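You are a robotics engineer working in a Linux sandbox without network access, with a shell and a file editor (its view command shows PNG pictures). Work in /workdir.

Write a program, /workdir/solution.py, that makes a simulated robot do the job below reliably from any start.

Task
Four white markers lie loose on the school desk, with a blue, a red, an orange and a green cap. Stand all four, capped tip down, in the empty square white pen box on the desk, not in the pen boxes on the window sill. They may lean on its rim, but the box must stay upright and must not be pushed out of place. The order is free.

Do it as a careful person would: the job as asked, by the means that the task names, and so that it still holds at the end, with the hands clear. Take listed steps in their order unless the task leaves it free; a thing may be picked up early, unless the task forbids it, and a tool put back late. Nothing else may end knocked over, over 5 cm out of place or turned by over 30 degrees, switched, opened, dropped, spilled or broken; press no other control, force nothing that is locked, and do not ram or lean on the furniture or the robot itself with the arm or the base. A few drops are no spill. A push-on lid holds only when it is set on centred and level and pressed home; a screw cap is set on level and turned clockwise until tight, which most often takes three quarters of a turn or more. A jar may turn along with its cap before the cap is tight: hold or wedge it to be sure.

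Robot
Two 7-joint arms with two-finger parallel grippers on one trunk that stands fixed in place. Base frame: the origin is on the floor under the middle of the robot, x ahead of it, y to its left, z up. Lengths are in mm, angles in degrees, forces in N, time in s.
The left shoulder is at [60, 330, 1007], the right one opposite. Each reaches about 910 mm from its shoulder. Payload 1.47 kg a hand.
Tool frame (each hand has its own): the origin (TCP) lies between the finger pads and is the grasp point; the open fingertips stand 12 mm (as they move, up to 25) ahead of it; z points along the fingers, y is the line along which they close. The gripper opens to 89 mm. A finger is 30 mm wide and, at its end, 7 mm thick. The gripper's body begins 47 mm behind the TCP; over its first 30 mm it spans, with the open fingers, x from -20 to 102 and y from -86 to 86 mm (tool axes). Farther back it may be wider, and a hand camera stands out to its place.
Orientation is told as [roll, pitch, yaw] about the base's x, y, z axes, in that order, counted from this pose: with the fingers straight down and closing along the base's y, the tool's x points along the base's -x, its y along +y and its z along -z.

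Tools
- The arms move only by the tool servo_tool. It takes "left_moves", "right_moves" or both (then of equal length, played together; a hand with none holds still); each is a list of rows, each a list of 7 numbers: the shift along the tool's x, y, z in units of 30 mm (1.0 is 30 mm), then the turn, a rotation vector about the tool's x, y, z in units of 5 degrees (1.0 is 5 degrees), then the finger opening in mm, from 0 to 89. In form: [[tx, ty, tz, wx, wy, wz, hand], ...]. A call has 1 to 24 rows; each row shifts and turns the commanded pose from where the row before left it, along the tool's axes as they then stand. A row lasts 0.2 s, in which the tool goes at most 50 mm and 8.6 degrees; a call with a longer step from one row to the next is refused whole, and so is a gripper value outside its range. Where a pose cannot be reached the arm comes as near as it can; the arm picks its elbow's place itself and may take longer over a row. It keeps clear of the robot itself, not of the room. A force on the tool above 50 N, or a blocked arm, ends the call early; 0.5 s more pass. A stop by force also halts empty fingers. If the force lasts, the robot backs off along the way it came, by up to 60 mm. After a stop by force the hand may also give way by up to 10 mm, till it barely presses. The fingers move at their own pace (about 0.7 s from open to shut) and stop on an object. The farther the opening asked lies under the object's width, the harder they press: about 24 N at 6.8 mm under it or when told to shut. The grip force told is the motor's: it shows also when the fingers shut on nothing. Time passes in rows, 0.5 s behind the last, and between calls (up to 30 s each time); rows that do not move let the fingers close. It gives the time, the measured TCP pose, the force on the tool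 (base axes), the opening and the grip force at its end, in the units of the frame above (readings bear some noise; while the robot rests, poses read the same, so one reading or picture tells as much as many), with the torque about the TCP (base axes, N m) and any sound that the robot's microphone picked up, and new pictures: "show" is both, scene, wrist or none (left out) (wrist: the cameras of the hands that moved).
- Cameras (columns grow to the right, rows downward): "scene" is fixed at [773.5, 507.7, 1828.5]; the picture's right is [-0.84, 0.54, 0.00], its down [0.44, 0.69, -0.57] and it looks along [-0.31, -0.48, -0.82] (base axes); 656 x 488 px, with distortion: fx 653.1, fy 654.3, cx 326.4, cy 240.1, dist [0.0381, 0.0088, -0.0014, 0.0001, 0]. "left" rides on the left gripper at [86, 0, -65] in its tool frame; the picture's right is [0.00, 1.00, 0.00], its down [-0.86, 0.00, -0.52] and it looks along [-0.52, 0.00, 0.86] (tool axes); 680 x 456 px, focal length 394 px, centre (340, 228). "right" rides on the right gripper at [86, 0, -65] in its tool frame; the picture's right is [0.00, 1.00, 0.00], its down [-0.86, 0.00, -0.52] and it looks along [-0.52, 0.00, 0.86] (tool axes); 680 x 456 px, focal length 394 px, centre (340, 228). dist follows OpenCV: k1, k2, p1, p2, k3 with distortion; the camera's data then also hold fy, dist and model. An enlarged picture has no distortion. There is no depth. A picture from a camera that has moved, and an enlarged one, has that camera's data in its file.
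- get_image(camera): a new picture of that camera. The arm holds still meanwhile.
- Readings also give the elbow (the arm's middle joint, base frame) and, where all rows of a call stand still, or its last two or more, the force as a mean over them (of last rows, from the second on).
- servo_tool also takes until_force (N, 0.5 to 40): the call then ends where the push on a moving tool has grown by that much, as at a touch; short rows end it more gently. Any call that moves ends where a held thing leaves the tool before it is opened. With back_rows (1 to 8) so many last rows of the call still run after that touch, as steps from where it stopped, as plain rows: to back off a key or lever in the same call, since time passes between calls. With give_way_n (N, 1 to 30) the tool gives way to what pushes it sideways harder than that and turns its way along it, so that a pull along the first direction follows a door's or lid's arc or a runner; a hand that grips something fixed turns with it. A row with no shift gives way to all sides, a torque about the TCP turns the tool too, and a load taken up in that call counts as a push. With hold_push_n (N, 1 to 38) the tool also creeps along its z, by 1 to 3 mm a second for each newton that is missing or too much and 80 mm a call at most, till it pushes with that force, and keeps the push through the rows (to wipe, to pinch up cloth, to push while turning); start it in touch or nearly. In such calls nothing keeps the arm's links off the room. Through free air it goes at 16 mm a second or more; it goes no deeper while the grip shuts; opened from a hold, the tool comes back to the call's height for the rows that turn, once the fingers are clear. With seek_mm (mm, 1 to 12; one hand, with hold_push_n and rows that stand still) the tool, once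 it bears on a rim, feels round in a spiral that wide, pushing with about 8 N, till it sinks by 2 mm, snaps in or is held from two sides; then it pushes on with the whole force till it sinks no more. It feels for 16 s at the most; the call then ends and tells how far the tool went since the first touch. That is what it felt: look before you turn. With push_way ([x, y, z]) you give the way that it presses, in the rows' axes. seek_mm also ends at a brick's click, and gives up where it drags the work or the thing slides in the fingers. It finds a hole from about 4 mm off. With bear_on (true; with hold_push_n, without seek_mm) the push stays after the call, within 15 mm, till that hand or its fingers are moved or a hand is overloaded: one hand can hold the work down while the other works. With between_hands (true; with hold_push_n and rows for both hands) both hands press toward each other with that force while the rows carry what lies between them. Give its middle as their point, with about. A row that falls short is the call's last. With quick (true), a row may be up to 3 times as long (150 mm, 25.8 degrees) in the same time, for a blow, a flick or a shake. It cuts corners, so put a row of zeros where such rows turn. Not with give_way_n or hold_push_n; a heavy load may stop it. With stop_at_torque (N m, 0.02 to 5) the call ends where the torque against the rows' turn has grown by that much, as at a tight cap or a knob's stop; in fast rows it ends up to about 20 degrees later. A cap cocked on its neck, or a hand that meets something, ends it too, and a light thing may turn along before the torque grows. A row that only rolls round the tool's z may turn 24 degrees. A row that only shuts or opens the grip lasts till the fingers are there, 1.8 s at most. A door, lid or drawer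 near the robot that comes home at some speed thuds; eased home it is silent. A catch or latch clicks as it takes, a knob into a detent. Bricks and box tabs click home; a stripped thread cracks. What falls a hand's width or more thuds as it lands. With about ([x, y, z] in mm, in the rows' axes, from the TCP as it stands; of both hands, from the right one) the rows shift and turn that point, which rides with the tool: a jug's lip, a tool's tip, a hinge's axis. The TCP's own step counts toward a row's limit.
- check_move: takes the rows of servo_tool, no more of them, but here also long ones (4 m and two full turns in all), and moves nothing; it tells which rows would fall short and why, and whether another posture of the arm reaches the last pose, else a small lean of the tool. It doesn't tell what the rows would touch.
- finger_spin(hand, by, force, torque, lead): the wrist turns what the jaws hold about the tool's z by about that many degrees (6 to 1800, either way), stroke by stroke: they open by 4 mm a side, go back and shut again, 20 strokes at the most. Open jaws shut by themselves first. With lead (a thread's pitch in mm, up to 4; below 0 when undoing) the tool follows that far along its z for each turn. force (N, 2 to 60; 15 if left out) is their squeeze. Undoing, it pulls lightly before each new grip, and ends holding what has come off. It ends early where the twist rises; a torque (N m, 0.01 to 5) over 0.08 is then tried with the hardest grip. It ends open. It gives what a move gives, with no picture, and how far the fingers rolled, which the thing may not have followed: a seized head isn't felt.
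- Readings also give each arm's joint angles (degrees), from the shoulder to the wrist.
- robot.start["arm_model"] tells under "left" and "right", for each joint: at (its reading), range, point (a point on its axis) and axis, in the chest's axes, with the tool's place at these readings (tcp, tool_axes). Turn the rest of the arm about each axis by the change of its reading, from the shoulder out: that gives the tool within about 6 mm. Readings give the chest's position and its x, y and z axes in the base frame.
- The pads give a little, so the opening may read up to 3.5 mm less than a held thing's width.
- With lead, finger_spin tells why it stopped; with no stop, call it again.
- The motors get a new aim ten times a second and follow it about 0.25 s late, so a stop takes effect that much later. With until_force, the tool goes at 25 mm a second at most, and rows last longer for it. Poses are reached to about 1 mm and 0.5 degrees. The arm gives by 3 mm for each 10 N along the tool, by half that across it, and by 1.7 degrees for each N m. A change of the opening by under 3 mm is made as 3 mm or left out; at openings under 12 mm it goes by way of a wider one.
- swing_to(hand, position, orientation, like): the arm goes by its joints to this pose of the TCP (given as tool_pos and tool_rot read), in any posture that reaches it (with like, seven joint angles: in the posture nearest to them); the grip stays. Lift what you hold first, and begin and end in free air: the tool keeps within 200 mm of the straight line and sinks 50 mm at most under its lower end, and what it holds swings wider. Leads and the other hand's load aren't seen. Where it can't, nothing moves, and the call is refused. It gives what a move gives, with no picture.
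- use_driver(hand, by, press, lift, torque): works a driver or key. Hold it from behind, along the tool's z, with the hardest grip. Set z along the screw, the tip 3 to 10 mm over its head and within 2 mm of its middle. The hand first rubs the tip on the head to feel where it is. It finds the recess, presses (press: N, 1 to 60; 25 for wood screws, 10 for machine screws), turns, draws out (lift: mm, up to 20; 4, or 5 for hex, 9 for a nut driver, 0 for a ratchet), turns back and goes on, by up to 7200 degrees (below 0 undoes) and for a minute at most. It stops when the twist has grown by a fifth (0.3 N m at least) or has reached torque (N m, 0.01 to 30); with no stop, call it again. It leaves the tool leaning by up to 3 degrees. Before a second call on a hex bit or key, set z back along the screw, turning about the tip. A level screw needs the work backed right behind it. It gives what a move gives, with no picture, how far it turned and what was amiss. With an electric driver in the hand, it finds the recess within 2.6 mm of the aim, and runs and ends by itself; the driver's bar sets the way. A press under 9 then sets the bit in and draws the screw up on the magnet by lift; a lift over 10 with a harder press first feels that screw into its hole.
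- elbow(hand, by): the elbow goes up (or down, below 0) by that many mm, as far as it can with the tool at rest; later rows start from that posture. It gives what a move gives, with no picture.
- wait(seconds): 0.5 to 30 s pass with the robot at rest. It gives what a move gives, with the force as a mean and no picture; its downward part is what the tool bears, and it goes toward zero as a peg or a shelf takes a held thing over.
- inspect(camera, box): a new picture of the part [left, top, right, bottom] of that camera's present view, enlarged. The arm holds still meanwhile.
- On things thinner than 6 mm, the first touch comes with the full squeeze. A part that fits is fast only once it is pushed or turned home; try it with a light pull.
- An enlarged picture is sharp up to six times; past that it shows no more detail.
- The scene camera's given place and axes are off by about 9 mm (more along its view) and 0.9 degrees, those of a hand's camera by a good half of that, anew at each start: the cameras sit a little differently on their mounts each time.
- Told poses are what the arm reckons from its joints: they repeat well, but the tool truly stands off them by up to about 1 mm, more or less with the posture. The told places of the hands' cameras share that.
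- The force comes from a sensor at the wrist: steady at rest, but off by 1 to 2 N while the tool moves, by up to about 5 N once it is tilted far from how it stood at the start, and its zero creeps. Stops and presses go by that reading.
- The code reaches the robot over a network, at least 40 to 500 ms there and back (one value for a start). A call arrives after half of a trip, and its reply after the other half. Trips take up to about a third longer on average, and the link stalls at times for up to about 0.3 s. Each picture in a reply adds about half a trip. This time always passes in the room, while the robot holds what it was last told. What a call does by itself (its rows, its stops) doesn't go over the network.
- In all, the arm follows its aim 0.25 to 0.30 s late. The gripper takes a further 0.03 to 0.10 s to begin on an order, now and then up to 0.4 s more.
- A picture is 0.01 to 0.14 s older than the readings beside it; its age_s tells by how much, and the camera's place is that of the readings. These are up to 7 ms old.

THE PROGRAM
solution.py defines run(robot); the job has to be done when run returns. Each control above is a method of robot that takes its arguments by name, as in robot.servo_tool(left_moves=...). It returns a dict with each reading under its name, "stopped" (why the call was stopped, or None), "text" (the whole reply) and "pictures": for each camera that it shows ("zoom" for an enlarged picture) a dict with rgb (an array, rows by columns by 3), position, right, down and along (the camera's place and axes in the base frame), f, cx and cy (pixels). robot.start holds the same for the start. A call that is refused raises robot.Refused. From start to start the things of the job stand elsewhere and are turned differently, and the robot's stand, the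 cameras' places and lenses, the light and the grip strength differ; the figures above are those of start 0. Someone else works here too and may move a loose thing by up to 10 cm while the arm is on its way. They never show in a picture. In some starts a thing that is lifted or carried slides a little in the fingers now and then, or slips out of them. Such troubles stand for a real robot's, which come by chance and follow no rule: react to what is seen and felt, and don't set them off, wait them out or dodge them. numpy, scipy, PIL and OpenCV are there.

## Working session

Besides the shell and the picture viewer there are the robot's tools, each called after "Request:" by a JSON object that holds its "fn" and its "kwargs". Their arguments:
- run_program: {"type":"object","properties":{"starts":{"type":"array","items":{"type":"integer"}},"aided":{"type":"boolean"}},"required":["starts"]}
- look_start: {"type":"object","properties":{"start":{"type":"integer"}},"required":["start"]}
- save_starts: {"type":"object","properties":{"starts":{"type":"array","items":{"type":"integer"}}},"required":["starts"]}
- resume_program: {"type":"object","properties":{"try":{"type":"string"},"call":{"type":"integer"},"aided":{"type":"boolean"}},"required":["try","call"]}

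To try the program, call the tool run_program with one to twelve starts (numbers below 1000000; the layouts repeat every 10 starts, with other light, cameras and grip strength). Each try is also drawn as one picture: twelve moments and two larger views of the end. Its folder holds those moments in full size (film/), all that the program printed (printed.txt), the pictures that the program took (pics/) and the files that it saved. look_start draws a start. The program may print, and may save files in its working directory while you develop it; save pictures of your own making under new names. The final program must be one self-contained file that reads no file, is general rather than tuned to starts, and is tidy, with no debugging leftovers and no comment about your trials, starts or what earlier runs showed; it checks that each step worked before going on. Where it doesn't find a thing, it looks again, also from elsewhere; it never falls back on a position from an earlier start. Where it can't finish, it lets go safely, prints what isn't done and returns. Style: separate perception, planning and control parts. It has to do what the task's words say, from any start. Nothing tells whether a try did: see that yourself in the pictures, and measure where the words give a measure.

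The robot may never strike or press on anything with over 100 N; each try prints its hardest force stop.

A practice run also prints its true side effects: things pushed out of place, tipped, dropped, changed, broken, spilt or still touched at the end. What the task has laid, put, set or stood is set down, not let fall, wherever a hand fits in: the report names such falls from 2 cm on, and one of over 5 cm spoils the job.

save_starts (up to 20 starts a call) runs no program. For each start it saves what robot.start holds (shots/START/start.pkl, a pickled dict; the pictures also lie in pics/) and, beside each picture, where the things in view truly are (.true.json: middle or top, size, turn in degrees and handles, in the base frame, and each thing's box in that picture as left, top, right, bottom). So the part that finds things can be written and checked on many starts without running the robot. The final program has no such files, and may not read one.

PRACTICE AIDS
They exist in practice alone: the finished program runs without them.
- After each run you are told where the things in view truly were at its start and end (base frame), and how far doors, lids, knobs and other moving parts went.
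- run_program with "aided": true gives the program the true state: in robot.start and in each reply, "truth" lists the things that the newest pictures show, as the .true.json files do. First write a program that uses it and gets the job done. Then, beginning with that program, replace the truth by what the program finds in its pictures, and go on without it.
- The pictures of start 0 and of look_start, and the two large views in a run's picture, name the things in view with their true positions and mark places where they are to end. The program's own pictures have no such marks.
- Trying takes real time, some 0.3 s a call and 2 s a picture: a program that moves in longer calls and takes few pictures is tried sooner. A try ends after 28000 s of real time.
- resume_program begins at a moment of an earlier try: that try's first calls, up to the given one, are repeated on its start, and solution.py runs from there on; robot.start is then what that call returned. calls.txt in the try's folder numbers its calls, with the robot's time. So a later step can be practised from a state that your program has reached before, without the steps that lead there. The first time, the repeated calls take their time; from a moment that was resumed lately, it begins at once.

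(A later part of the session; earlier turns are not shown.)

```bash
cd /workdir; for s in 23 24 25; do echo == $s; grep -v "^ *[0-9.]* *call" runs/009_start$s/trace.txt | head -c 7000; done
```

```text
== 23
1 look_round/survey/views_from/park/move servo right t1.3 p[399.5, -239.8, 1066.8] r[0.0, -0.1, 0.0] q[75, -38, -43, 123, -25, 87, -140] g88.8 F[-0.1, 0.0, -0.1] 
2 look_round/survey/views_from/get_ready/park/move servo left t2.8 p[399.8, 239.3, 1067.2] r[-0.1, -0.2, 0.0] q[73, -37, -42, 123, -24, 86, -141] g88.8 F[0.0, -0.4, -0.1] 
3 look_round/survey/views_from/get_ready/reaches check left every row is in reach
4 look_round/survey/views_from/get_ready/move servo left t4.1 p[400.4, 240.5, 1066.7] r[-15.5, 8.5, -2.6] q[78, -41, -53, 120, -14, 87, -149] g88.8 F[0.3, -0.2, 0.1] 
5 look_round/survey/views_from/move servo left t5.8 p[525.3, 89.4, 1042.5] r[-15.3, 9.0, -2.3] q[141, -28, -105, 92, -9, 80, -146] g88.8 F[0.2, -0.5, 0.0] 
6 look_round/survey/views_from/view get_i left
7 look_round/survey/views_from/move servo left t8.4 p[585.4, 58.9, 998.4] r[-13.5, 30.4, 58.3] q[146, -30, -118, 97, 6, 58, -98] g88.8 F[0.5, -0.1, 0.2] 
8 look_round/survey/views_from/view get_i left
9 look_round/survey/views_from/park/move servo left t10.8 p[399.4, 239.6, 1067.2] r[-0.4, 0.2, 62.1] q[133, 40, -136, 123, 26, 88, -129] g88.8 F[0.4, -0.4, -0.2] 
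10 look_round/survey/views_from/reaches check right every row is in reach
11 look_round/survey/views_from/move servo right t12.8 p[524.7, -89.6, 1041.9] r[15.5, 8.6, 2.4] q[141, -26, -106, 93, -7, 79, -147] g88.8 F[-0.4, -0.2, 0.6] 
12 look_round/survey/views_from/view get_i right
13 look_round/survey/views_from/move servo right t15.2 p[584.9, -58.8, 998.8] r[12.9, 30.2, -58.3] q[148, -30, -119, 97, 7, 59, -99] g88.8 F[-0.8, 0.6, 0.0] 
14 look_round/survey/views_from/view get_i right
15 look_round/watch/get_ready/park/move servo right t25.6 p[399.8, -240.1, 1066.7] r[0.4, 0.1, -62.0] q[135, 38, -137, 124, 25, 87, -128] g88.8 F[0.1, 0.0, -0.1] 
16 look_round/watch/get_ready swing right t28.8 p[400.0, -240.2, 1066.9] r[58.9, 11.9, -0.6] q[75, -72, -66, 135, -6, 68, -148] g88.8 F[-1.2, -0.1, 0.5] 
17 look_round/watch/get_ready/reaches check right every row is in reach
18 look_round/watch/move servo right t31.2 p[667.9, -125.8, 956.3] r[59.0, 12.6, -0.4] q[136, -74, -99, 82, -14, 62, -156] g88.8 F[-1.1, -0.3, 0.9] 
19 look_round/watch/get_ready swing left t37.5 p[400.9, 240.0, 1066.6] r[-59.0, 12.3, 0.5] q[88, 32, -122, 127, 65, 122, 146] g88.8 F[0.6, -0.6, -0.1] 
20 look_round/watch/get_ready/reaches check left every row is in reach
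21 look_round/watch/move servo left t39.9 p[667.2, 223.6, 959.0] r[-59.0, 12.2, 0.4] q[22, 53, -55, 74, 90, 114, 158] g88.8 F[0.9, -0.5, 0.3] 
22 look_round/view get_i left
23 look_round/view get_i right
24 next_marker/prepare/park/move servo left t42.6 p[399.4, 238.9, 1065.9] r[-0.4, -0.5, 7.8] q[109, 59, -130, 121, 43, 102, 159] g88.8 F[-0.2, 0.1, 0.1] 
25 next_marker/prepare/park/move servo right t45.8 p[399.7, -240.8, 1066.3] r[0.3, -0.3, -7.9] q[78, -41, -45, 123, -27, 88, -130] g88.8 F[0.1, 0.3, 0.2] 
26 next_marker/prepare/get_ready swing left t54.1 p[399.5, 240.1, 1067.1] r[-0.1, -0.2, 87.0] q[-97, 44, 133, 122, -30, 91, -48] g88.8 F[0.3, 0.1, 0.2] 
27 next_marker/prepare/get_ready/reaches check left every row is in reach
28 next_marker/prepare/watch/get_ready/reaches check right every row is in reach
29 next_marker/prepare/watch/get_ready/move servo right t58.0 p[399.4, -240.5, 1066.4] r[59.0, 12.2, -0.4] q[77, -77, -67, 135, -10, 69, -144] g88.8 F[-0.9, -0.3, 0.6] 
30 next_marker/prepare/watch/move servo right t60.9 p[668.5, -125.7, 960.3] r[59.0, 12.3, -0.8] q[135, -76, -96, 82, -18, 63, -153] g88.8 F[-1.6, -0.2, 0.5] 
PLAN blue left Marker(tip=array([582.25596173,  70.02255875, 728.47029019]), axis=array([0.05560368, 0.99845292, 0.        ])) Marker(tip=array([120.        ,   0.        ,  19.26929841]), axis=array([-1., -0., -0.])) None 745.4702901943633 16.607009400003875
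31 next_marker/grasp/move servo left t63.5 p[584.7, 109.8, 895.8] r[0.1, 0.0, 86.8] q[-26, 39, 62, 97, -37, 67, -47] g35.6 F[0.3, -0.2, 0.4] 
32 next_marker/grasp/view get_i right
33 next_marker/grasp/close_up/view get_i left
close_up 0.74 0.9
34 next_marker/grasp/move servo left t67.0 p[589.1, 189.3, 771.9] r[-0.1, 0.1, 86.8] q[-32, 46, 53, 107, -47, 52, -48] g35.6 F[0.1, -0.4, 0.0] 
35 next_marker/grasp/close_up/view get_i left
close_up 0.64 0.4
36 next_marker/grasp/feel servo left t69.4 p[589.6, 189.6, 751.9] r[-0.1, 0.1, 86.8] q[-31, 49, 52, 107, -50, 51, -47] g35.6 F[0.3, -0.4, 0.0] 
37 next_marker/grasp/feel servo left t71.2 p[589.8, 189.7, 744.8] r[-0.1, 0.0, 86.8] q[-30, 49, 51, 106, -50, 50, -47] g35.6 F[-0.2, 0.0, 0.3] stopped in row 5 (left hand): the force on the tool changed by as much
38 next_marker/grasp/move servo left t72.2 p[589.6, 189.6, 747.7] r[-0.1, 0.1, 86.8] q[-30, 49, 51, 107, -50, 50, -47] g35.6 F[0.0, 0.3, 0.0] 
39 next_marker/grasp/set_fingers servo left t74.1 p[589.7, 189.6, 747.6] r[-0.1, 0.1, 86.8] q[-30, 49, 51, 107, -50, 50, -47] g15.9 F[0.1, 0.4, -0.1] 
40 next_marker/grasp/close_up/view get_i left
close_up 0.55 0.7
41 next_marker/move servo left t80.2 p[569.9, 162.7, 865.7] r[134.9, -90.0, -123.0] q[15, 26, 22, 141, -134, 87, -17] g15.9 F[0.9, 0.6, -0.5] 
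42 next_marker/move servo left t84.4 p[713.6, 49.3, 994.0] r[141.8, -90.0, -144.6] q[12, 27, 20, 110, -146, 55, -31] g15.9 F[0.5, 0.2, -0.6] 
43 next_marker/insert/aim/view get_i right
44 next_marker/insert/aim/view get_i left
held 0.54 [118.7   0.   18. ] [-1.   -0.    0.02]
slot [11. 11. 27. 27.] [np.int64(-3), np.int64(10), np.int64(-16), np.int64(20), np.int64(-30)] []
45 next_marker/insert/move servo left t86.7 p[711.3, 52.6, 994.6] r[165.8, -88.8, -169.1] q[12, 26, 20, 111, -148, 56, -30] g15.9 F[0.8, 0.3, -0.2] 
46 next_marker/insert/feel servo left t91.0 p[711.0, 50.6, 910.6] r[-176.2, -88.6, 173.3] q[15, 37, 18, 111, -152, 66, -25] g15.9 F[0.5, 0.8, -0.8] 
47 next_marker/insert/feel servo left t94.1 p[739.2, 52.7, 862.2] r[-5.5, -81.4, 2.5] q[13, 43, 18, 101, -149, 53, -28] g15.9 F[0.3, 0.2, -0.4] 
48 next_marker/insert/feel servo left t97.1 p[739.3, 52.8, 845.7] r[-5.6, -81.4, 2.6] q[13, 45, 17, 101, -150, 54, -27] g15.9 F[0.6, 0.5, 0.2] stopped in row 10 (left hand): the force on the tool changed by as muc
seat True 0.3
49 next_marker/insert/set_fingers servo left t98.6 p[739.3, 52.8, 845.6] r[-5.6, -81.4, 2.6] q[13, 45, 17, 101, -150, 54, -27] g25.9 F[0.4, 0.7, -0.1] 
50 next_marker/insert/move servo left t101.0 p[679.6, 56.2, 964.1] r[-5.5, -81.4, 2.5] q[13, 22, 19, 116, -141, 48, -32] g25.9 F[0.4, 0.4, 0.0] 
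51 next_marker/confirm_standing/views_from/park/move servo left t104.8 p[399.6, 237.7, 1068.7] r[0.0, -0.1, -2.1] q[31, -26, -12, 124, -5, 81, -162] g25.9 F[0.1, 0.0, 0.0] 
52 next_marker/confirm_standing/views_from/reaches check right every row is in reach
53 next_marker/confirm_standing/views_from/move servo right t107.4 p[720.4, -55.1, 948.6] r[41.9, 38.9, -50.8] q[145, -62, -110, 89, -12, 32, -102] g88.8 F[-0.5, 0.3, -0.3] 
54 next_marker/confirm_standing/views_from/view get_i right
55 next_marker/confirm_standing/views_from/m== 24
1 look_round/survey/views_from/park/move servo right t1.6 p[399.9, -240.1, 1066.4] r[0.1, 0.1, 0.0] q[48, -28, -26, 124, -12, 82, -153] g88.9 F[0.0, 0.2, 0.0] 
2 look_round/survey/views_from/reaches check left every row is in reach
3 look_round/survey/views_from/move servo left t3.4 p[525.3, 89.3, 1041.5] r[-15.4, 8.8, -2.5] q[61, 16, -48, 91, 29, 85, -172] g88.9 F[-0.1, 0.7, -0.5] 
4 look_round/survey/views_from/view get_i left
5 look_round/survey/views_from/move servo left t5.8 p[584.7, 58.2, 1000.1] r[-13.3, 30.3, 58.3] q[56, 25, -50, 94, 54, 76, -125] g88.9 F[0.7, 1.0, -0.5] 
6 look_round/survey/views_from/view get_i left
7 look_round/survey/views_from/park/move servo left t8.3 p[399.6, 239.2, 1066.2] r[-0.3, -0.1, 62.2] q[63, -33, -36, 124, -19, 84, -84] g88.9 F[0.0, 0.1, -0.2] 
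8 look_round/survey/views_from/reaches check right every row is in reach
9 look_round/survey/views_from/move servo right t10.1 p[525.3, -90.1, 1042.5] r[15.5, 8.7, 2.2] q[50, 13, -34, 92, 24, 83, -170] g88.9 F[0.0, -0.1, 0.0] 
10 look_round/survey/views_from/view get_i right
11 look_round/survey/views_from/move servo right t12.5 p[585.5, -58.7, 1000.0] r[13.2, 30.3, -58.3] q[47, 22, -38, 94, 48, 73, -123] g88.9 F[-0.1, -0.1, -0.2] 
12 look_round/survey/views_from/view get_i right
13 look_round/watch/get_ready/park/move servo right t15.1 p[400.1, -241.0, 1066.2] r[0.4, 0.1, -61.8] q[52, -30, -29, 124, -14, 82, -90] g88.9 F[0.3, 0.2, -0.1] 
14 look_round/watch/get_ready/reaches check right every row is in reach
15 look_round/watch/get_ready/move servo right t18.4 p[400.1, -238.8, 1067.1] r[58.8, 12.6, -0.7] q[73, -68, -66, 135, -2, 68, -152] g88.9 F[-0.4, -0.2, -0.8] 
16 look_round/watch/move servo right t21.9 p[660.3, -158.9, 958.4] r[59.1, 12.2, -0.2] q[131, -71, -100, 84, -10, 64, -159] g88.9 F[-0.6, -0.2, -0.8] 
17 look_round/watch/get_ready/reaches check left every row is in reach
18 look_round/watch/get_ready/move servo left t25.4 p[400.2, 239.8, 1066.9] r[-59.1, 12.3, 0.5] q[78, -80, -66, 135, -13, 70, -142] g88.9 F[1.6, 1.6, -1.1] 
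19 look_round/watch/move servo left t28.0 p[660.2, 191.7, 956.5] r[-59.0, 12.4, 0.4] q[128, -79, -93, 83, -21, 70, -154] g88.9 F[1.2, 1.7, -1.1] 
20 look_round/view get_i left
21 look_round/view get_i right
22 next_marker/prepare/park/move servo left t52.4 p[399.2, 239.2, 1065.6] r[0.5, -0.5, 7.8] q[84, -44, -47, 123, -31, 91, -126] g88.9 F[0.2, -0.3, -0.3] 
23 next_marker/prepare/park/move servo right t55.5 p[398.9, -239.2, 1065.5] r[-0.1, -0.2, -7.6] q[76, -39, -43, 123, -26, 87, -132] g88.9 F[0.0, 0.0, -0.1] 
24 next_marker/prepare/get_ready swing right t60.8 p[400.7, -240.7, 1067.0] r[-0.2, -0.2, -12.5] q[-87, 51, 130, 121, -37, 96, -115] g88.9 F[-0.3, 0.0, 0.0] 
25 next_marker/prepare/get_ready/reaches check right every row is in reach
26 next_marker/prepare/watch/get_ready swing left t68.0 p[400.3, 239.4, 1066.5] r[-58.9, 12.4, 0.6] q[-82, -26, 52, 128, 62, 116, 149] g88.9 F[1.3, 1.8, -0.8] 
27 next_marker/prepare/watch/get_ready/reaches check left every row is in reach
28 next_marker/prepare/watch/move servo left t71.0 p[660.1, 191.8, 959.7] r[-59.2, 12.1, 0.4] q[-36, 45, 44, 82, 31, 73, 176] g88.9 F[1.5, 1.4, -0.6] 
PLAN orange right Marker(tip=array([493.62247465,  -1.03347557, 727.35350266]), axis=array([ 0.97699908, -0.21324354,  0.        ])) Marker(tip=array([120.        ,   0.        ,  19.26929841]), axis=array([-1., -0., -0.])) None 744.3535026581106 22.506257114696716
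29 next_marker/grasp/move servo right t73.5 p[532.8, -8.3, 893.8] r[0.0, 0.0, -12.3] q[-18, 46, 69, 96, -45, 71, -106] g35.6 F[0.1, 0.1, 0.1] 
30 next_marker/grasp/view get_i left
31 next_marker/grasp/close_up/view get_i right
close_up 0.77 0.9
32 next_marker/grasp/move servo right t76.8 p[611.3, -25.3, 771.0] r[0.1, 0.1, -12.3] q[-9, 62, 56, 82, -54, 65, -111] g35.6 F[-0.3, 0.2, 0.2] 
33 next_marker/grasp/close_up/view get_i right
close_up 0.73 0.8
34 next_marker/grasp/feel servo right t78.9 p[611.3, -26.3, 750.3] r[0.1, 0.0, -12.3] q[-9, 63, 55, 83, -55, 63, -111] g35.6 F[-0.2, -0.1, 0.0] 
35 next_marker/grasp/feel servo right t81.1 p[611.0, -25.2, 743.9] r[0.1, 0.0, -12.3] q[-8, 64, 54, 82, -55, 63, -111] g36.0 F[-0.3, -0.1, 0.4] stopped in row 6 (right hand): the force on the tool changed by as muc
36 next_marker/grasp/move servo right t82.2 p[610.9, -25.1, 746.8] r[0.1, 0.0, -12.3] q[-8, 64, 55, 83, -55, 63, -111] g35.6 F[-0.2, 0.2, -0.2] 
37 next_marker/grasp/set_fingers servo right t83.8 p[610.9, -25.1, 746.8] r[0.1, 0.0, -12.3] q[-8, 64, 55, 83, -55, 63, -111] g15.8 F[-0.1, 0.1, -0.1] 
38 next_marker/grasp/close_up/view get_i right
close_up 0.72 2.7
39 next_marker/move servo right t89.9 p[581.9, -26.6, 968.6] r[-87.8, -90.0, 90.9] q[9, 17, 35, 132, -138, 71, -29] g15.8 F[0.4, -0.6, -0.9] 
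40 next_marker/move servo right t92.3 p[703.9, 16.4, 994.2] r[-131.8, -90.0, 135.0] q[9, 34, 32, 104, -143, 61, -41] g15.8 F[0.1, -0.5, -0.5] 
41 next_marker/insert/aim/view get_i left
42 next_marker/insert/aim/view get_i right
held 0.6 [119.4   0.   20.5] [-1.   -0.    0.01]
slot [11. 11. 27. 27.] [np.int64(3), np.int64(-10), np.int64(16), np.int64(-20), np.int64(30)] []
43 next_marker/insert/move servo right t94.5 p[701.4, 16.0, 993.3] r[168.7, -89.5, -165.6] q[10, 34, 32, 105, -143, 62, -40] g15.8 F[0.0, -0.5, -1.0] 
44 next_marker/insert/feel servo right t98.6 p[701.0, 16.1, 911.2] r[-152.4, -89.3, 155.1] q[12, 44, 30, 104, -148, 70, -36] g15.8 F[0.0, -0.5, -0.7] 
45 next_marker/insert/feel servo right t102.0 p[728.6, 17.5, 860.6] r[0.6, -80.6, 2.5] q[11, 50, 29, 95, -145, 58, -40] g15.8 F[0.0, -0.3, -0.4] 
46 next_marker/insert/feel servo right t104.6 p[728.8, 18.6, 845.2] r[0.9, -80.7, 2.2] q[11, 52, 30, 94, -146, 59, -40] g15.8 F[0.2, -0.4, 0.4] stopped in row 9 (right hand): the force on the tool changed by as muc
seat True -0.2
47 next_marker/insert/set_fingers servo right t106.3 p[728.7, 18.6, 845.1] r[0.7, -80.7, 2.4] q[11, 52, 30, 94, -146, 59, -40] g25.9 F[0.0, -0.5, -0.3] 
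48 next_marker/insert/move servo right t108.8 p[670.2, 14.5, 964.6] r[0.5, -80.6, 2.6] q[7, 30, 35, 110, -134, 56, -44] g25.9 F[0.1, -0.5, -0.5] 
49 next_marker/confirm_standing/views_from/park/move servo right t112.1 p[399.9, -239.0, 1068.2] r[0.2, 0.1, 2.8] q[17, -25, -2, 124, 0, 81, -167] g25.9 F[-0.1, 0.2, 0.1] 
50 next_marker/confirm_standing/views_from/get_ready/park/move servo left t117.0 p[400.3, 239.0, 1067.8] r[-0.2, -0.4, 7.5] q[94, 74, -132, 118, 52, 116, 148] g88.9 F[0.2, 0.1, 0.0] 
51 next_marker/confirm_standing/views_from/get_ready swing left t126.0 p[400.4, 240.3, 1067.0] r[-41.9, 38.6, 50.8] q[-119, 73, 123, 149, -13, 52, -93] g88.9 F[2.3, 0.8, -0.6] 
52 next_marker/confirm_standing/views_from/get_ready/reaches check left every row is in reach
53 next_marker/confirm_standing/views_from/move servo left t129.2 p[710.0, 120.7, 946.7] r[-41.8, 38.8, 50.8] q[-46, 65, 76, 94, -17, 36, -102] g88.9 F[2.4, 0.7, -0.5] 
54 next_marker/confirm_standing/views_from/view get_i left
55 next_marker/== 25
1 look_round/survey/views_from/park/move servo right t1.2 p[399.6, -240.1, 1067.0] r[0.1, -0.1, -0.1] q[75, -39, -43, 123, -25, 87, -140] g88.8 F[-0.1, 0.0, 0.0] 
2 look_round/survey/views_from/reaches check left every row is in reach
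3 look_round/survey/views_from/move servo left t2.9 p[524.9, 88.8, 1043.1] r[-15.4, 8.8, -2.3] q[37, 12, -19, 92, 21, 82, -167] g88.8 F[-0.4, 0.2, 1.1] 
4 look_round/survey/views_from/view get_i left
5 look_round/survey/views_from/move servo left t5.5 p[585.9, 58.9, 997.8] r[-13.1, 30.2, 58.5] q[34, 19, -21, 94, 42, 69, -120] g88.8 F[-0.7, 0.1, 0.4] 
6 look_round/survey/views_from/view get_i left
7 look_round/survey/views_from/park/move servo left t8.0 p[399.9, 240.7, 1065.3] r[-0.7, 0.1, 61.8] q[37, -27, -18, 125, -8, 80, -96] g88.8 F[-0.4, 0.0, -0.1] 
8 look_round/survey/views_from/reaches check right every row is in reach
9 look_round/survey/views_from/move servo right t9.8 p[524.6, -89.9, 1042.7] r[15.2, 8.9, 2.3] q[141, -26, -106, 92, -8, 80, -147] g88.8 F[0.9, -0.4, -0.1] 
10 look_round/survey/views_from/view get_i right
11 look_round/survey/views_from/move servo right t12.5 p[585.5, -58.0, 999.1] r[13.5, 30.4, -57.8] q[147, -30, -119, 97, 7, 58, -99] g88.8 F[0.2, 0.2, 0.0] 
12 look_round/survey/views_from/view get_i right
13 look_round/watch/get_ready/park/move servo right t22.9 p[398.6, -239.2, 1066.4] r[0.6, -0.1, -61.8] q[135, 39, -137, 124, 26, 87, -129] g88.8 F[-0.3, -0.5, 0.5] 
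14 look_round/watch/get_ready swing right t26.1 p[399.9, -240.3, 1067.0] r[58.7, 12.0, -0.9] q[74, -72, -66, 135, -6, 68, -148] g88.8 F[0.2, -0.1, 0.2] 
15 look_round/watch/get_ready/reaches check right every row is in reach
16 look_round/watch/move servo right t28.5 p[687.4, -175.6, 955.4] r[59.2, 12.3, -0.2] q[135, -76, -98, 74, -14, 70, -159] g88.8 F[0.3, -0.5, 0.8] 
17 look_round/watch/get_ready swing left t30.6 p[399.6, 239.6, 1066.8] r[-59.2, 12.1, 0.3] q[75, -72, -67, 135, -6, 68, -149] g88.8 F[-0.9, 1.3, 1.7] 
18 look_round/watch/get_ready/reaches check left every row is in reach
19 look_round/watch/move servo left t33.7 p[688.1, 175.5, 957.0] r[-58.7, 12.4, 0.8] q[135, -75, -99, 74, -14, 70, -158] g88.8 F[-0.8, 0.6, 1.6] 
20 look_round/view get_i left
21 look_round/view get_i right
22 next_marker/prepare/park/move servo left t37.6 p[400.0, 238.1, 1064.7] r[-0.1, -0.1, 7.9] q[78, -40, -45, 123, -27, 88, -130] g88.8 F[-0.1, 0.2, 0.1] 
23 next_marker/prepare/park/move servo right t41.0 p[400.6, -239.9, 1067.8] r[0.0, 0.0, -7.1] q[79, -40, -45, 123, -27, 88, -131] g88.8 F[0.1, 0.2, -0.3] 
24 next_marker/prepare/get_ready swing left t46.2 p[399.6, 240.0, 1066.9] r[0.3, 0.0, -11.3] q[-89, 49, 131, 122, -35, 95, -141] g88.8 F[-0.2, -0.1, 0.0] 
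25 next_marker/prepare/get_ready/reaches check left every row is in reach
26 next_marker/prepare/watch/get_ready/reaches check right every row is in reach
27 next_marker/prepare/watch/get_ready/move servo right t50.9 p[400.0, -240.7, 1066.7] r[59.0, 12.4, -0.7] q[77, -77, -67, 135, -10, 69, -144] g88.8 F[0.0, -0.1, 0.4] 
28 next_marker/prepare/watch/move servo right t54.2 p[686.1, -178.8, 958.3] r[59.0, 12.3, -0.8] q[134, -78, -96, 74, -18, 71, -156] g88.8 F[0.1, -0.1, 0.4] 
PLAN red left Marker(tip=array([543.75929789,  17.18451327, 726.38906327]), axis=array([ 0.98106799, -0.19366362,  0.        ])) Marker(tip=array([120.        ,   0.        ,  19.26929841]), axis=array([-1., -0., -0.])) None 743.3890632658029 16.436099187768292
29 next_marker/grasp/move servo left t57.1 p[585.1, 9.0, 893.9] r[-0.1, 0.0, -11.1] q[-10, 50, 63, 83, -45, 75, -135] g35.6 F[0.3, -0.2, 0.7] 
30 next_marker/grasp/view get_i right
31 next_marker/grasp/close_up/view get_i left
close_up 0.74 1.1
32 next_marker/grasp/move servo left t61.2 p[662.3, -7.7, 770.7] r[-0.2, 0.0, -11.2] q[4, 70, 51, 58, -50, 72, -143] g35.6 F[-0.3, -0.1, -0.2] 
33 next_marker/grasp/close_up/view get_i left
close_up 0.78 0.9
34 next_marker/grasp/feel servo left t63.8 p[662.8, -6.3, 750.2] r[-0.2, -0.1, -11.1] q[5, 71, 50, 58, -51, 70, -142] g35.6 F[0.0, -0.1, -0.1] 
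35 next_marker/grasp/feel servo left t65.6 p[663.8, -5.9, 744.6] r[0.1, 0.1, -11.1] q[5, 73, 52, 57, -53, 71, -142] g35.6 F[-0.3, 0.6, 0.7] stopped in row 5 (left hand): the force on the tool changed by as much
36 next_marker/grasp/move servo left t66.7 p[662.9, -6.2, 746.8] r[0.2, 0.1, -11.1] q[5, 72, 52, 57, -53, 71, -142] g35.6 F[-0.2, 0.1, 0.0] 
37 next_marker/grasp/set_fingers servo left t68.3 p[663.0, -6.2, 747.0] r[0.2, 0.1, -11.1] q[5, 72, 52, 57, -53, 71, -142] g16.0 F[-0.2, 0.0, 0.0] 
38 next_marker/grasp/close_up/view get_i left
close_up 0.71 2.0
39 next_marker/move servo left t74.5 p[582.7, 7.0, 967.1] r[-95.3, -90.0, 92.4] q[3, 22, 44, 130, -138, 75, -34] g0.0 F[-0.7, -0.4, 1.2] stopped in row 24 (left hand): the held thing left the tool; the comma
PRINT Looking again: the marker is no longer between the fingers.
40 let_go/park/move servo left t78.9 p[399.6, 239.5, 1066.4] r[-0.5, -0.2, -3.0] q[32, -26, -14, 125, -6, 80, -162] g26.0 F[-0.1, 0.1, -0.3] 
41 let_go/park/move servo right t82.2 p[400.9, -238.9, 1067.1] r[0.2, 0.1, -7.8] q[83, -43, -47, 122, -30, 90, -127] g88.8 F[0.0, 0.3, 0.1] 
42 look_again/survey/views_from/reaches check left every row is in reach
43 look_again/survey/views_from/move servo left t84.8 p[526.0, 89.6, 1041.2] r[-15.2, 8.7, -2.3] q[34, 12, -16, 92, 20, 82, -167] g88.8 F[0.2, 0.1, 0.2] 
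44 look_again/survey/views_from/view get_i left
45 look_again/survey/views_from/move servo left t87.8 p[584.0, 58.2, 1000.0] r[-13.2, 30.4, 58.4] q[31, 18, -18, 95, 41, 69, -119] g88.8 F[-0.5, 0.7, 0.8] 
46 look_again/survey/views_from/view get_i left
47 look_again/survey/views_from/park/move servo left t90.9 p[401.0, 241.0, 1065.2] r[-0.4, 0.0, 62.1] q[34, -26, -15, 125, -7, 80, -97] g88.8 F[-0.1, 0.2, -0.2] 
48 look_again/survey/views_from/reaches check right every row is in reach
49 look_again/survey/views_from/move servo right t93.8 p[523.2, -89.1, 1041.2] r[15.1, 8.4, 2.5] q[137, -35, -96, 93, -18, 81, -140] g88.8 F[-0.3, -0.2, -0.3] 
50 look_again/survey/views_from/view get_i right
51 look_again/survey/views_from/move servo right t96.9 p[585.2, -59.6, 998.0] r[13.0, 30.5, -58.4] q[142, -36, -110, 97, -2, 58, -93] g88.8 F[0.1, -0.3, 0.0] 
52 look_again/survey/views_from/view get_i right
53 look_again/survey/views_from/park/move servo right t108.3 p[399.7, -239.0, 1067.3] r[0.1, -0.1, -62.2] q[70, -36, -40, 123, -22, 86, -81] g88.8 F[-0.1, -0.2, 0.4] 
54 look_again/survey/views_from/reaches check left every row is in reach
55 look_again/survey/views_from/move servo left t111.4 p[494.3, 270.0, 1038.8] r[0.0, 9.4, -0.3] q[39, 0, -31, 104, 1, 86, -173] g88.8 F[-0.1, -0.3, 0.4] 
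56 look_again/survey/views_from/view get_i left
57 look_again/survey/views_from/move servo left t113.9 p[595.0, 116.7, 1063.4] r[-2.7, -7.2, 0.4] q[42, 14, -24, 87, 6, 73, -162] g88.8 F[0.6, -0.6, -0.1] 
58 look_again/survey/views_from/view get_i left
59 look_again/survey/views_from/park/move servo le
```

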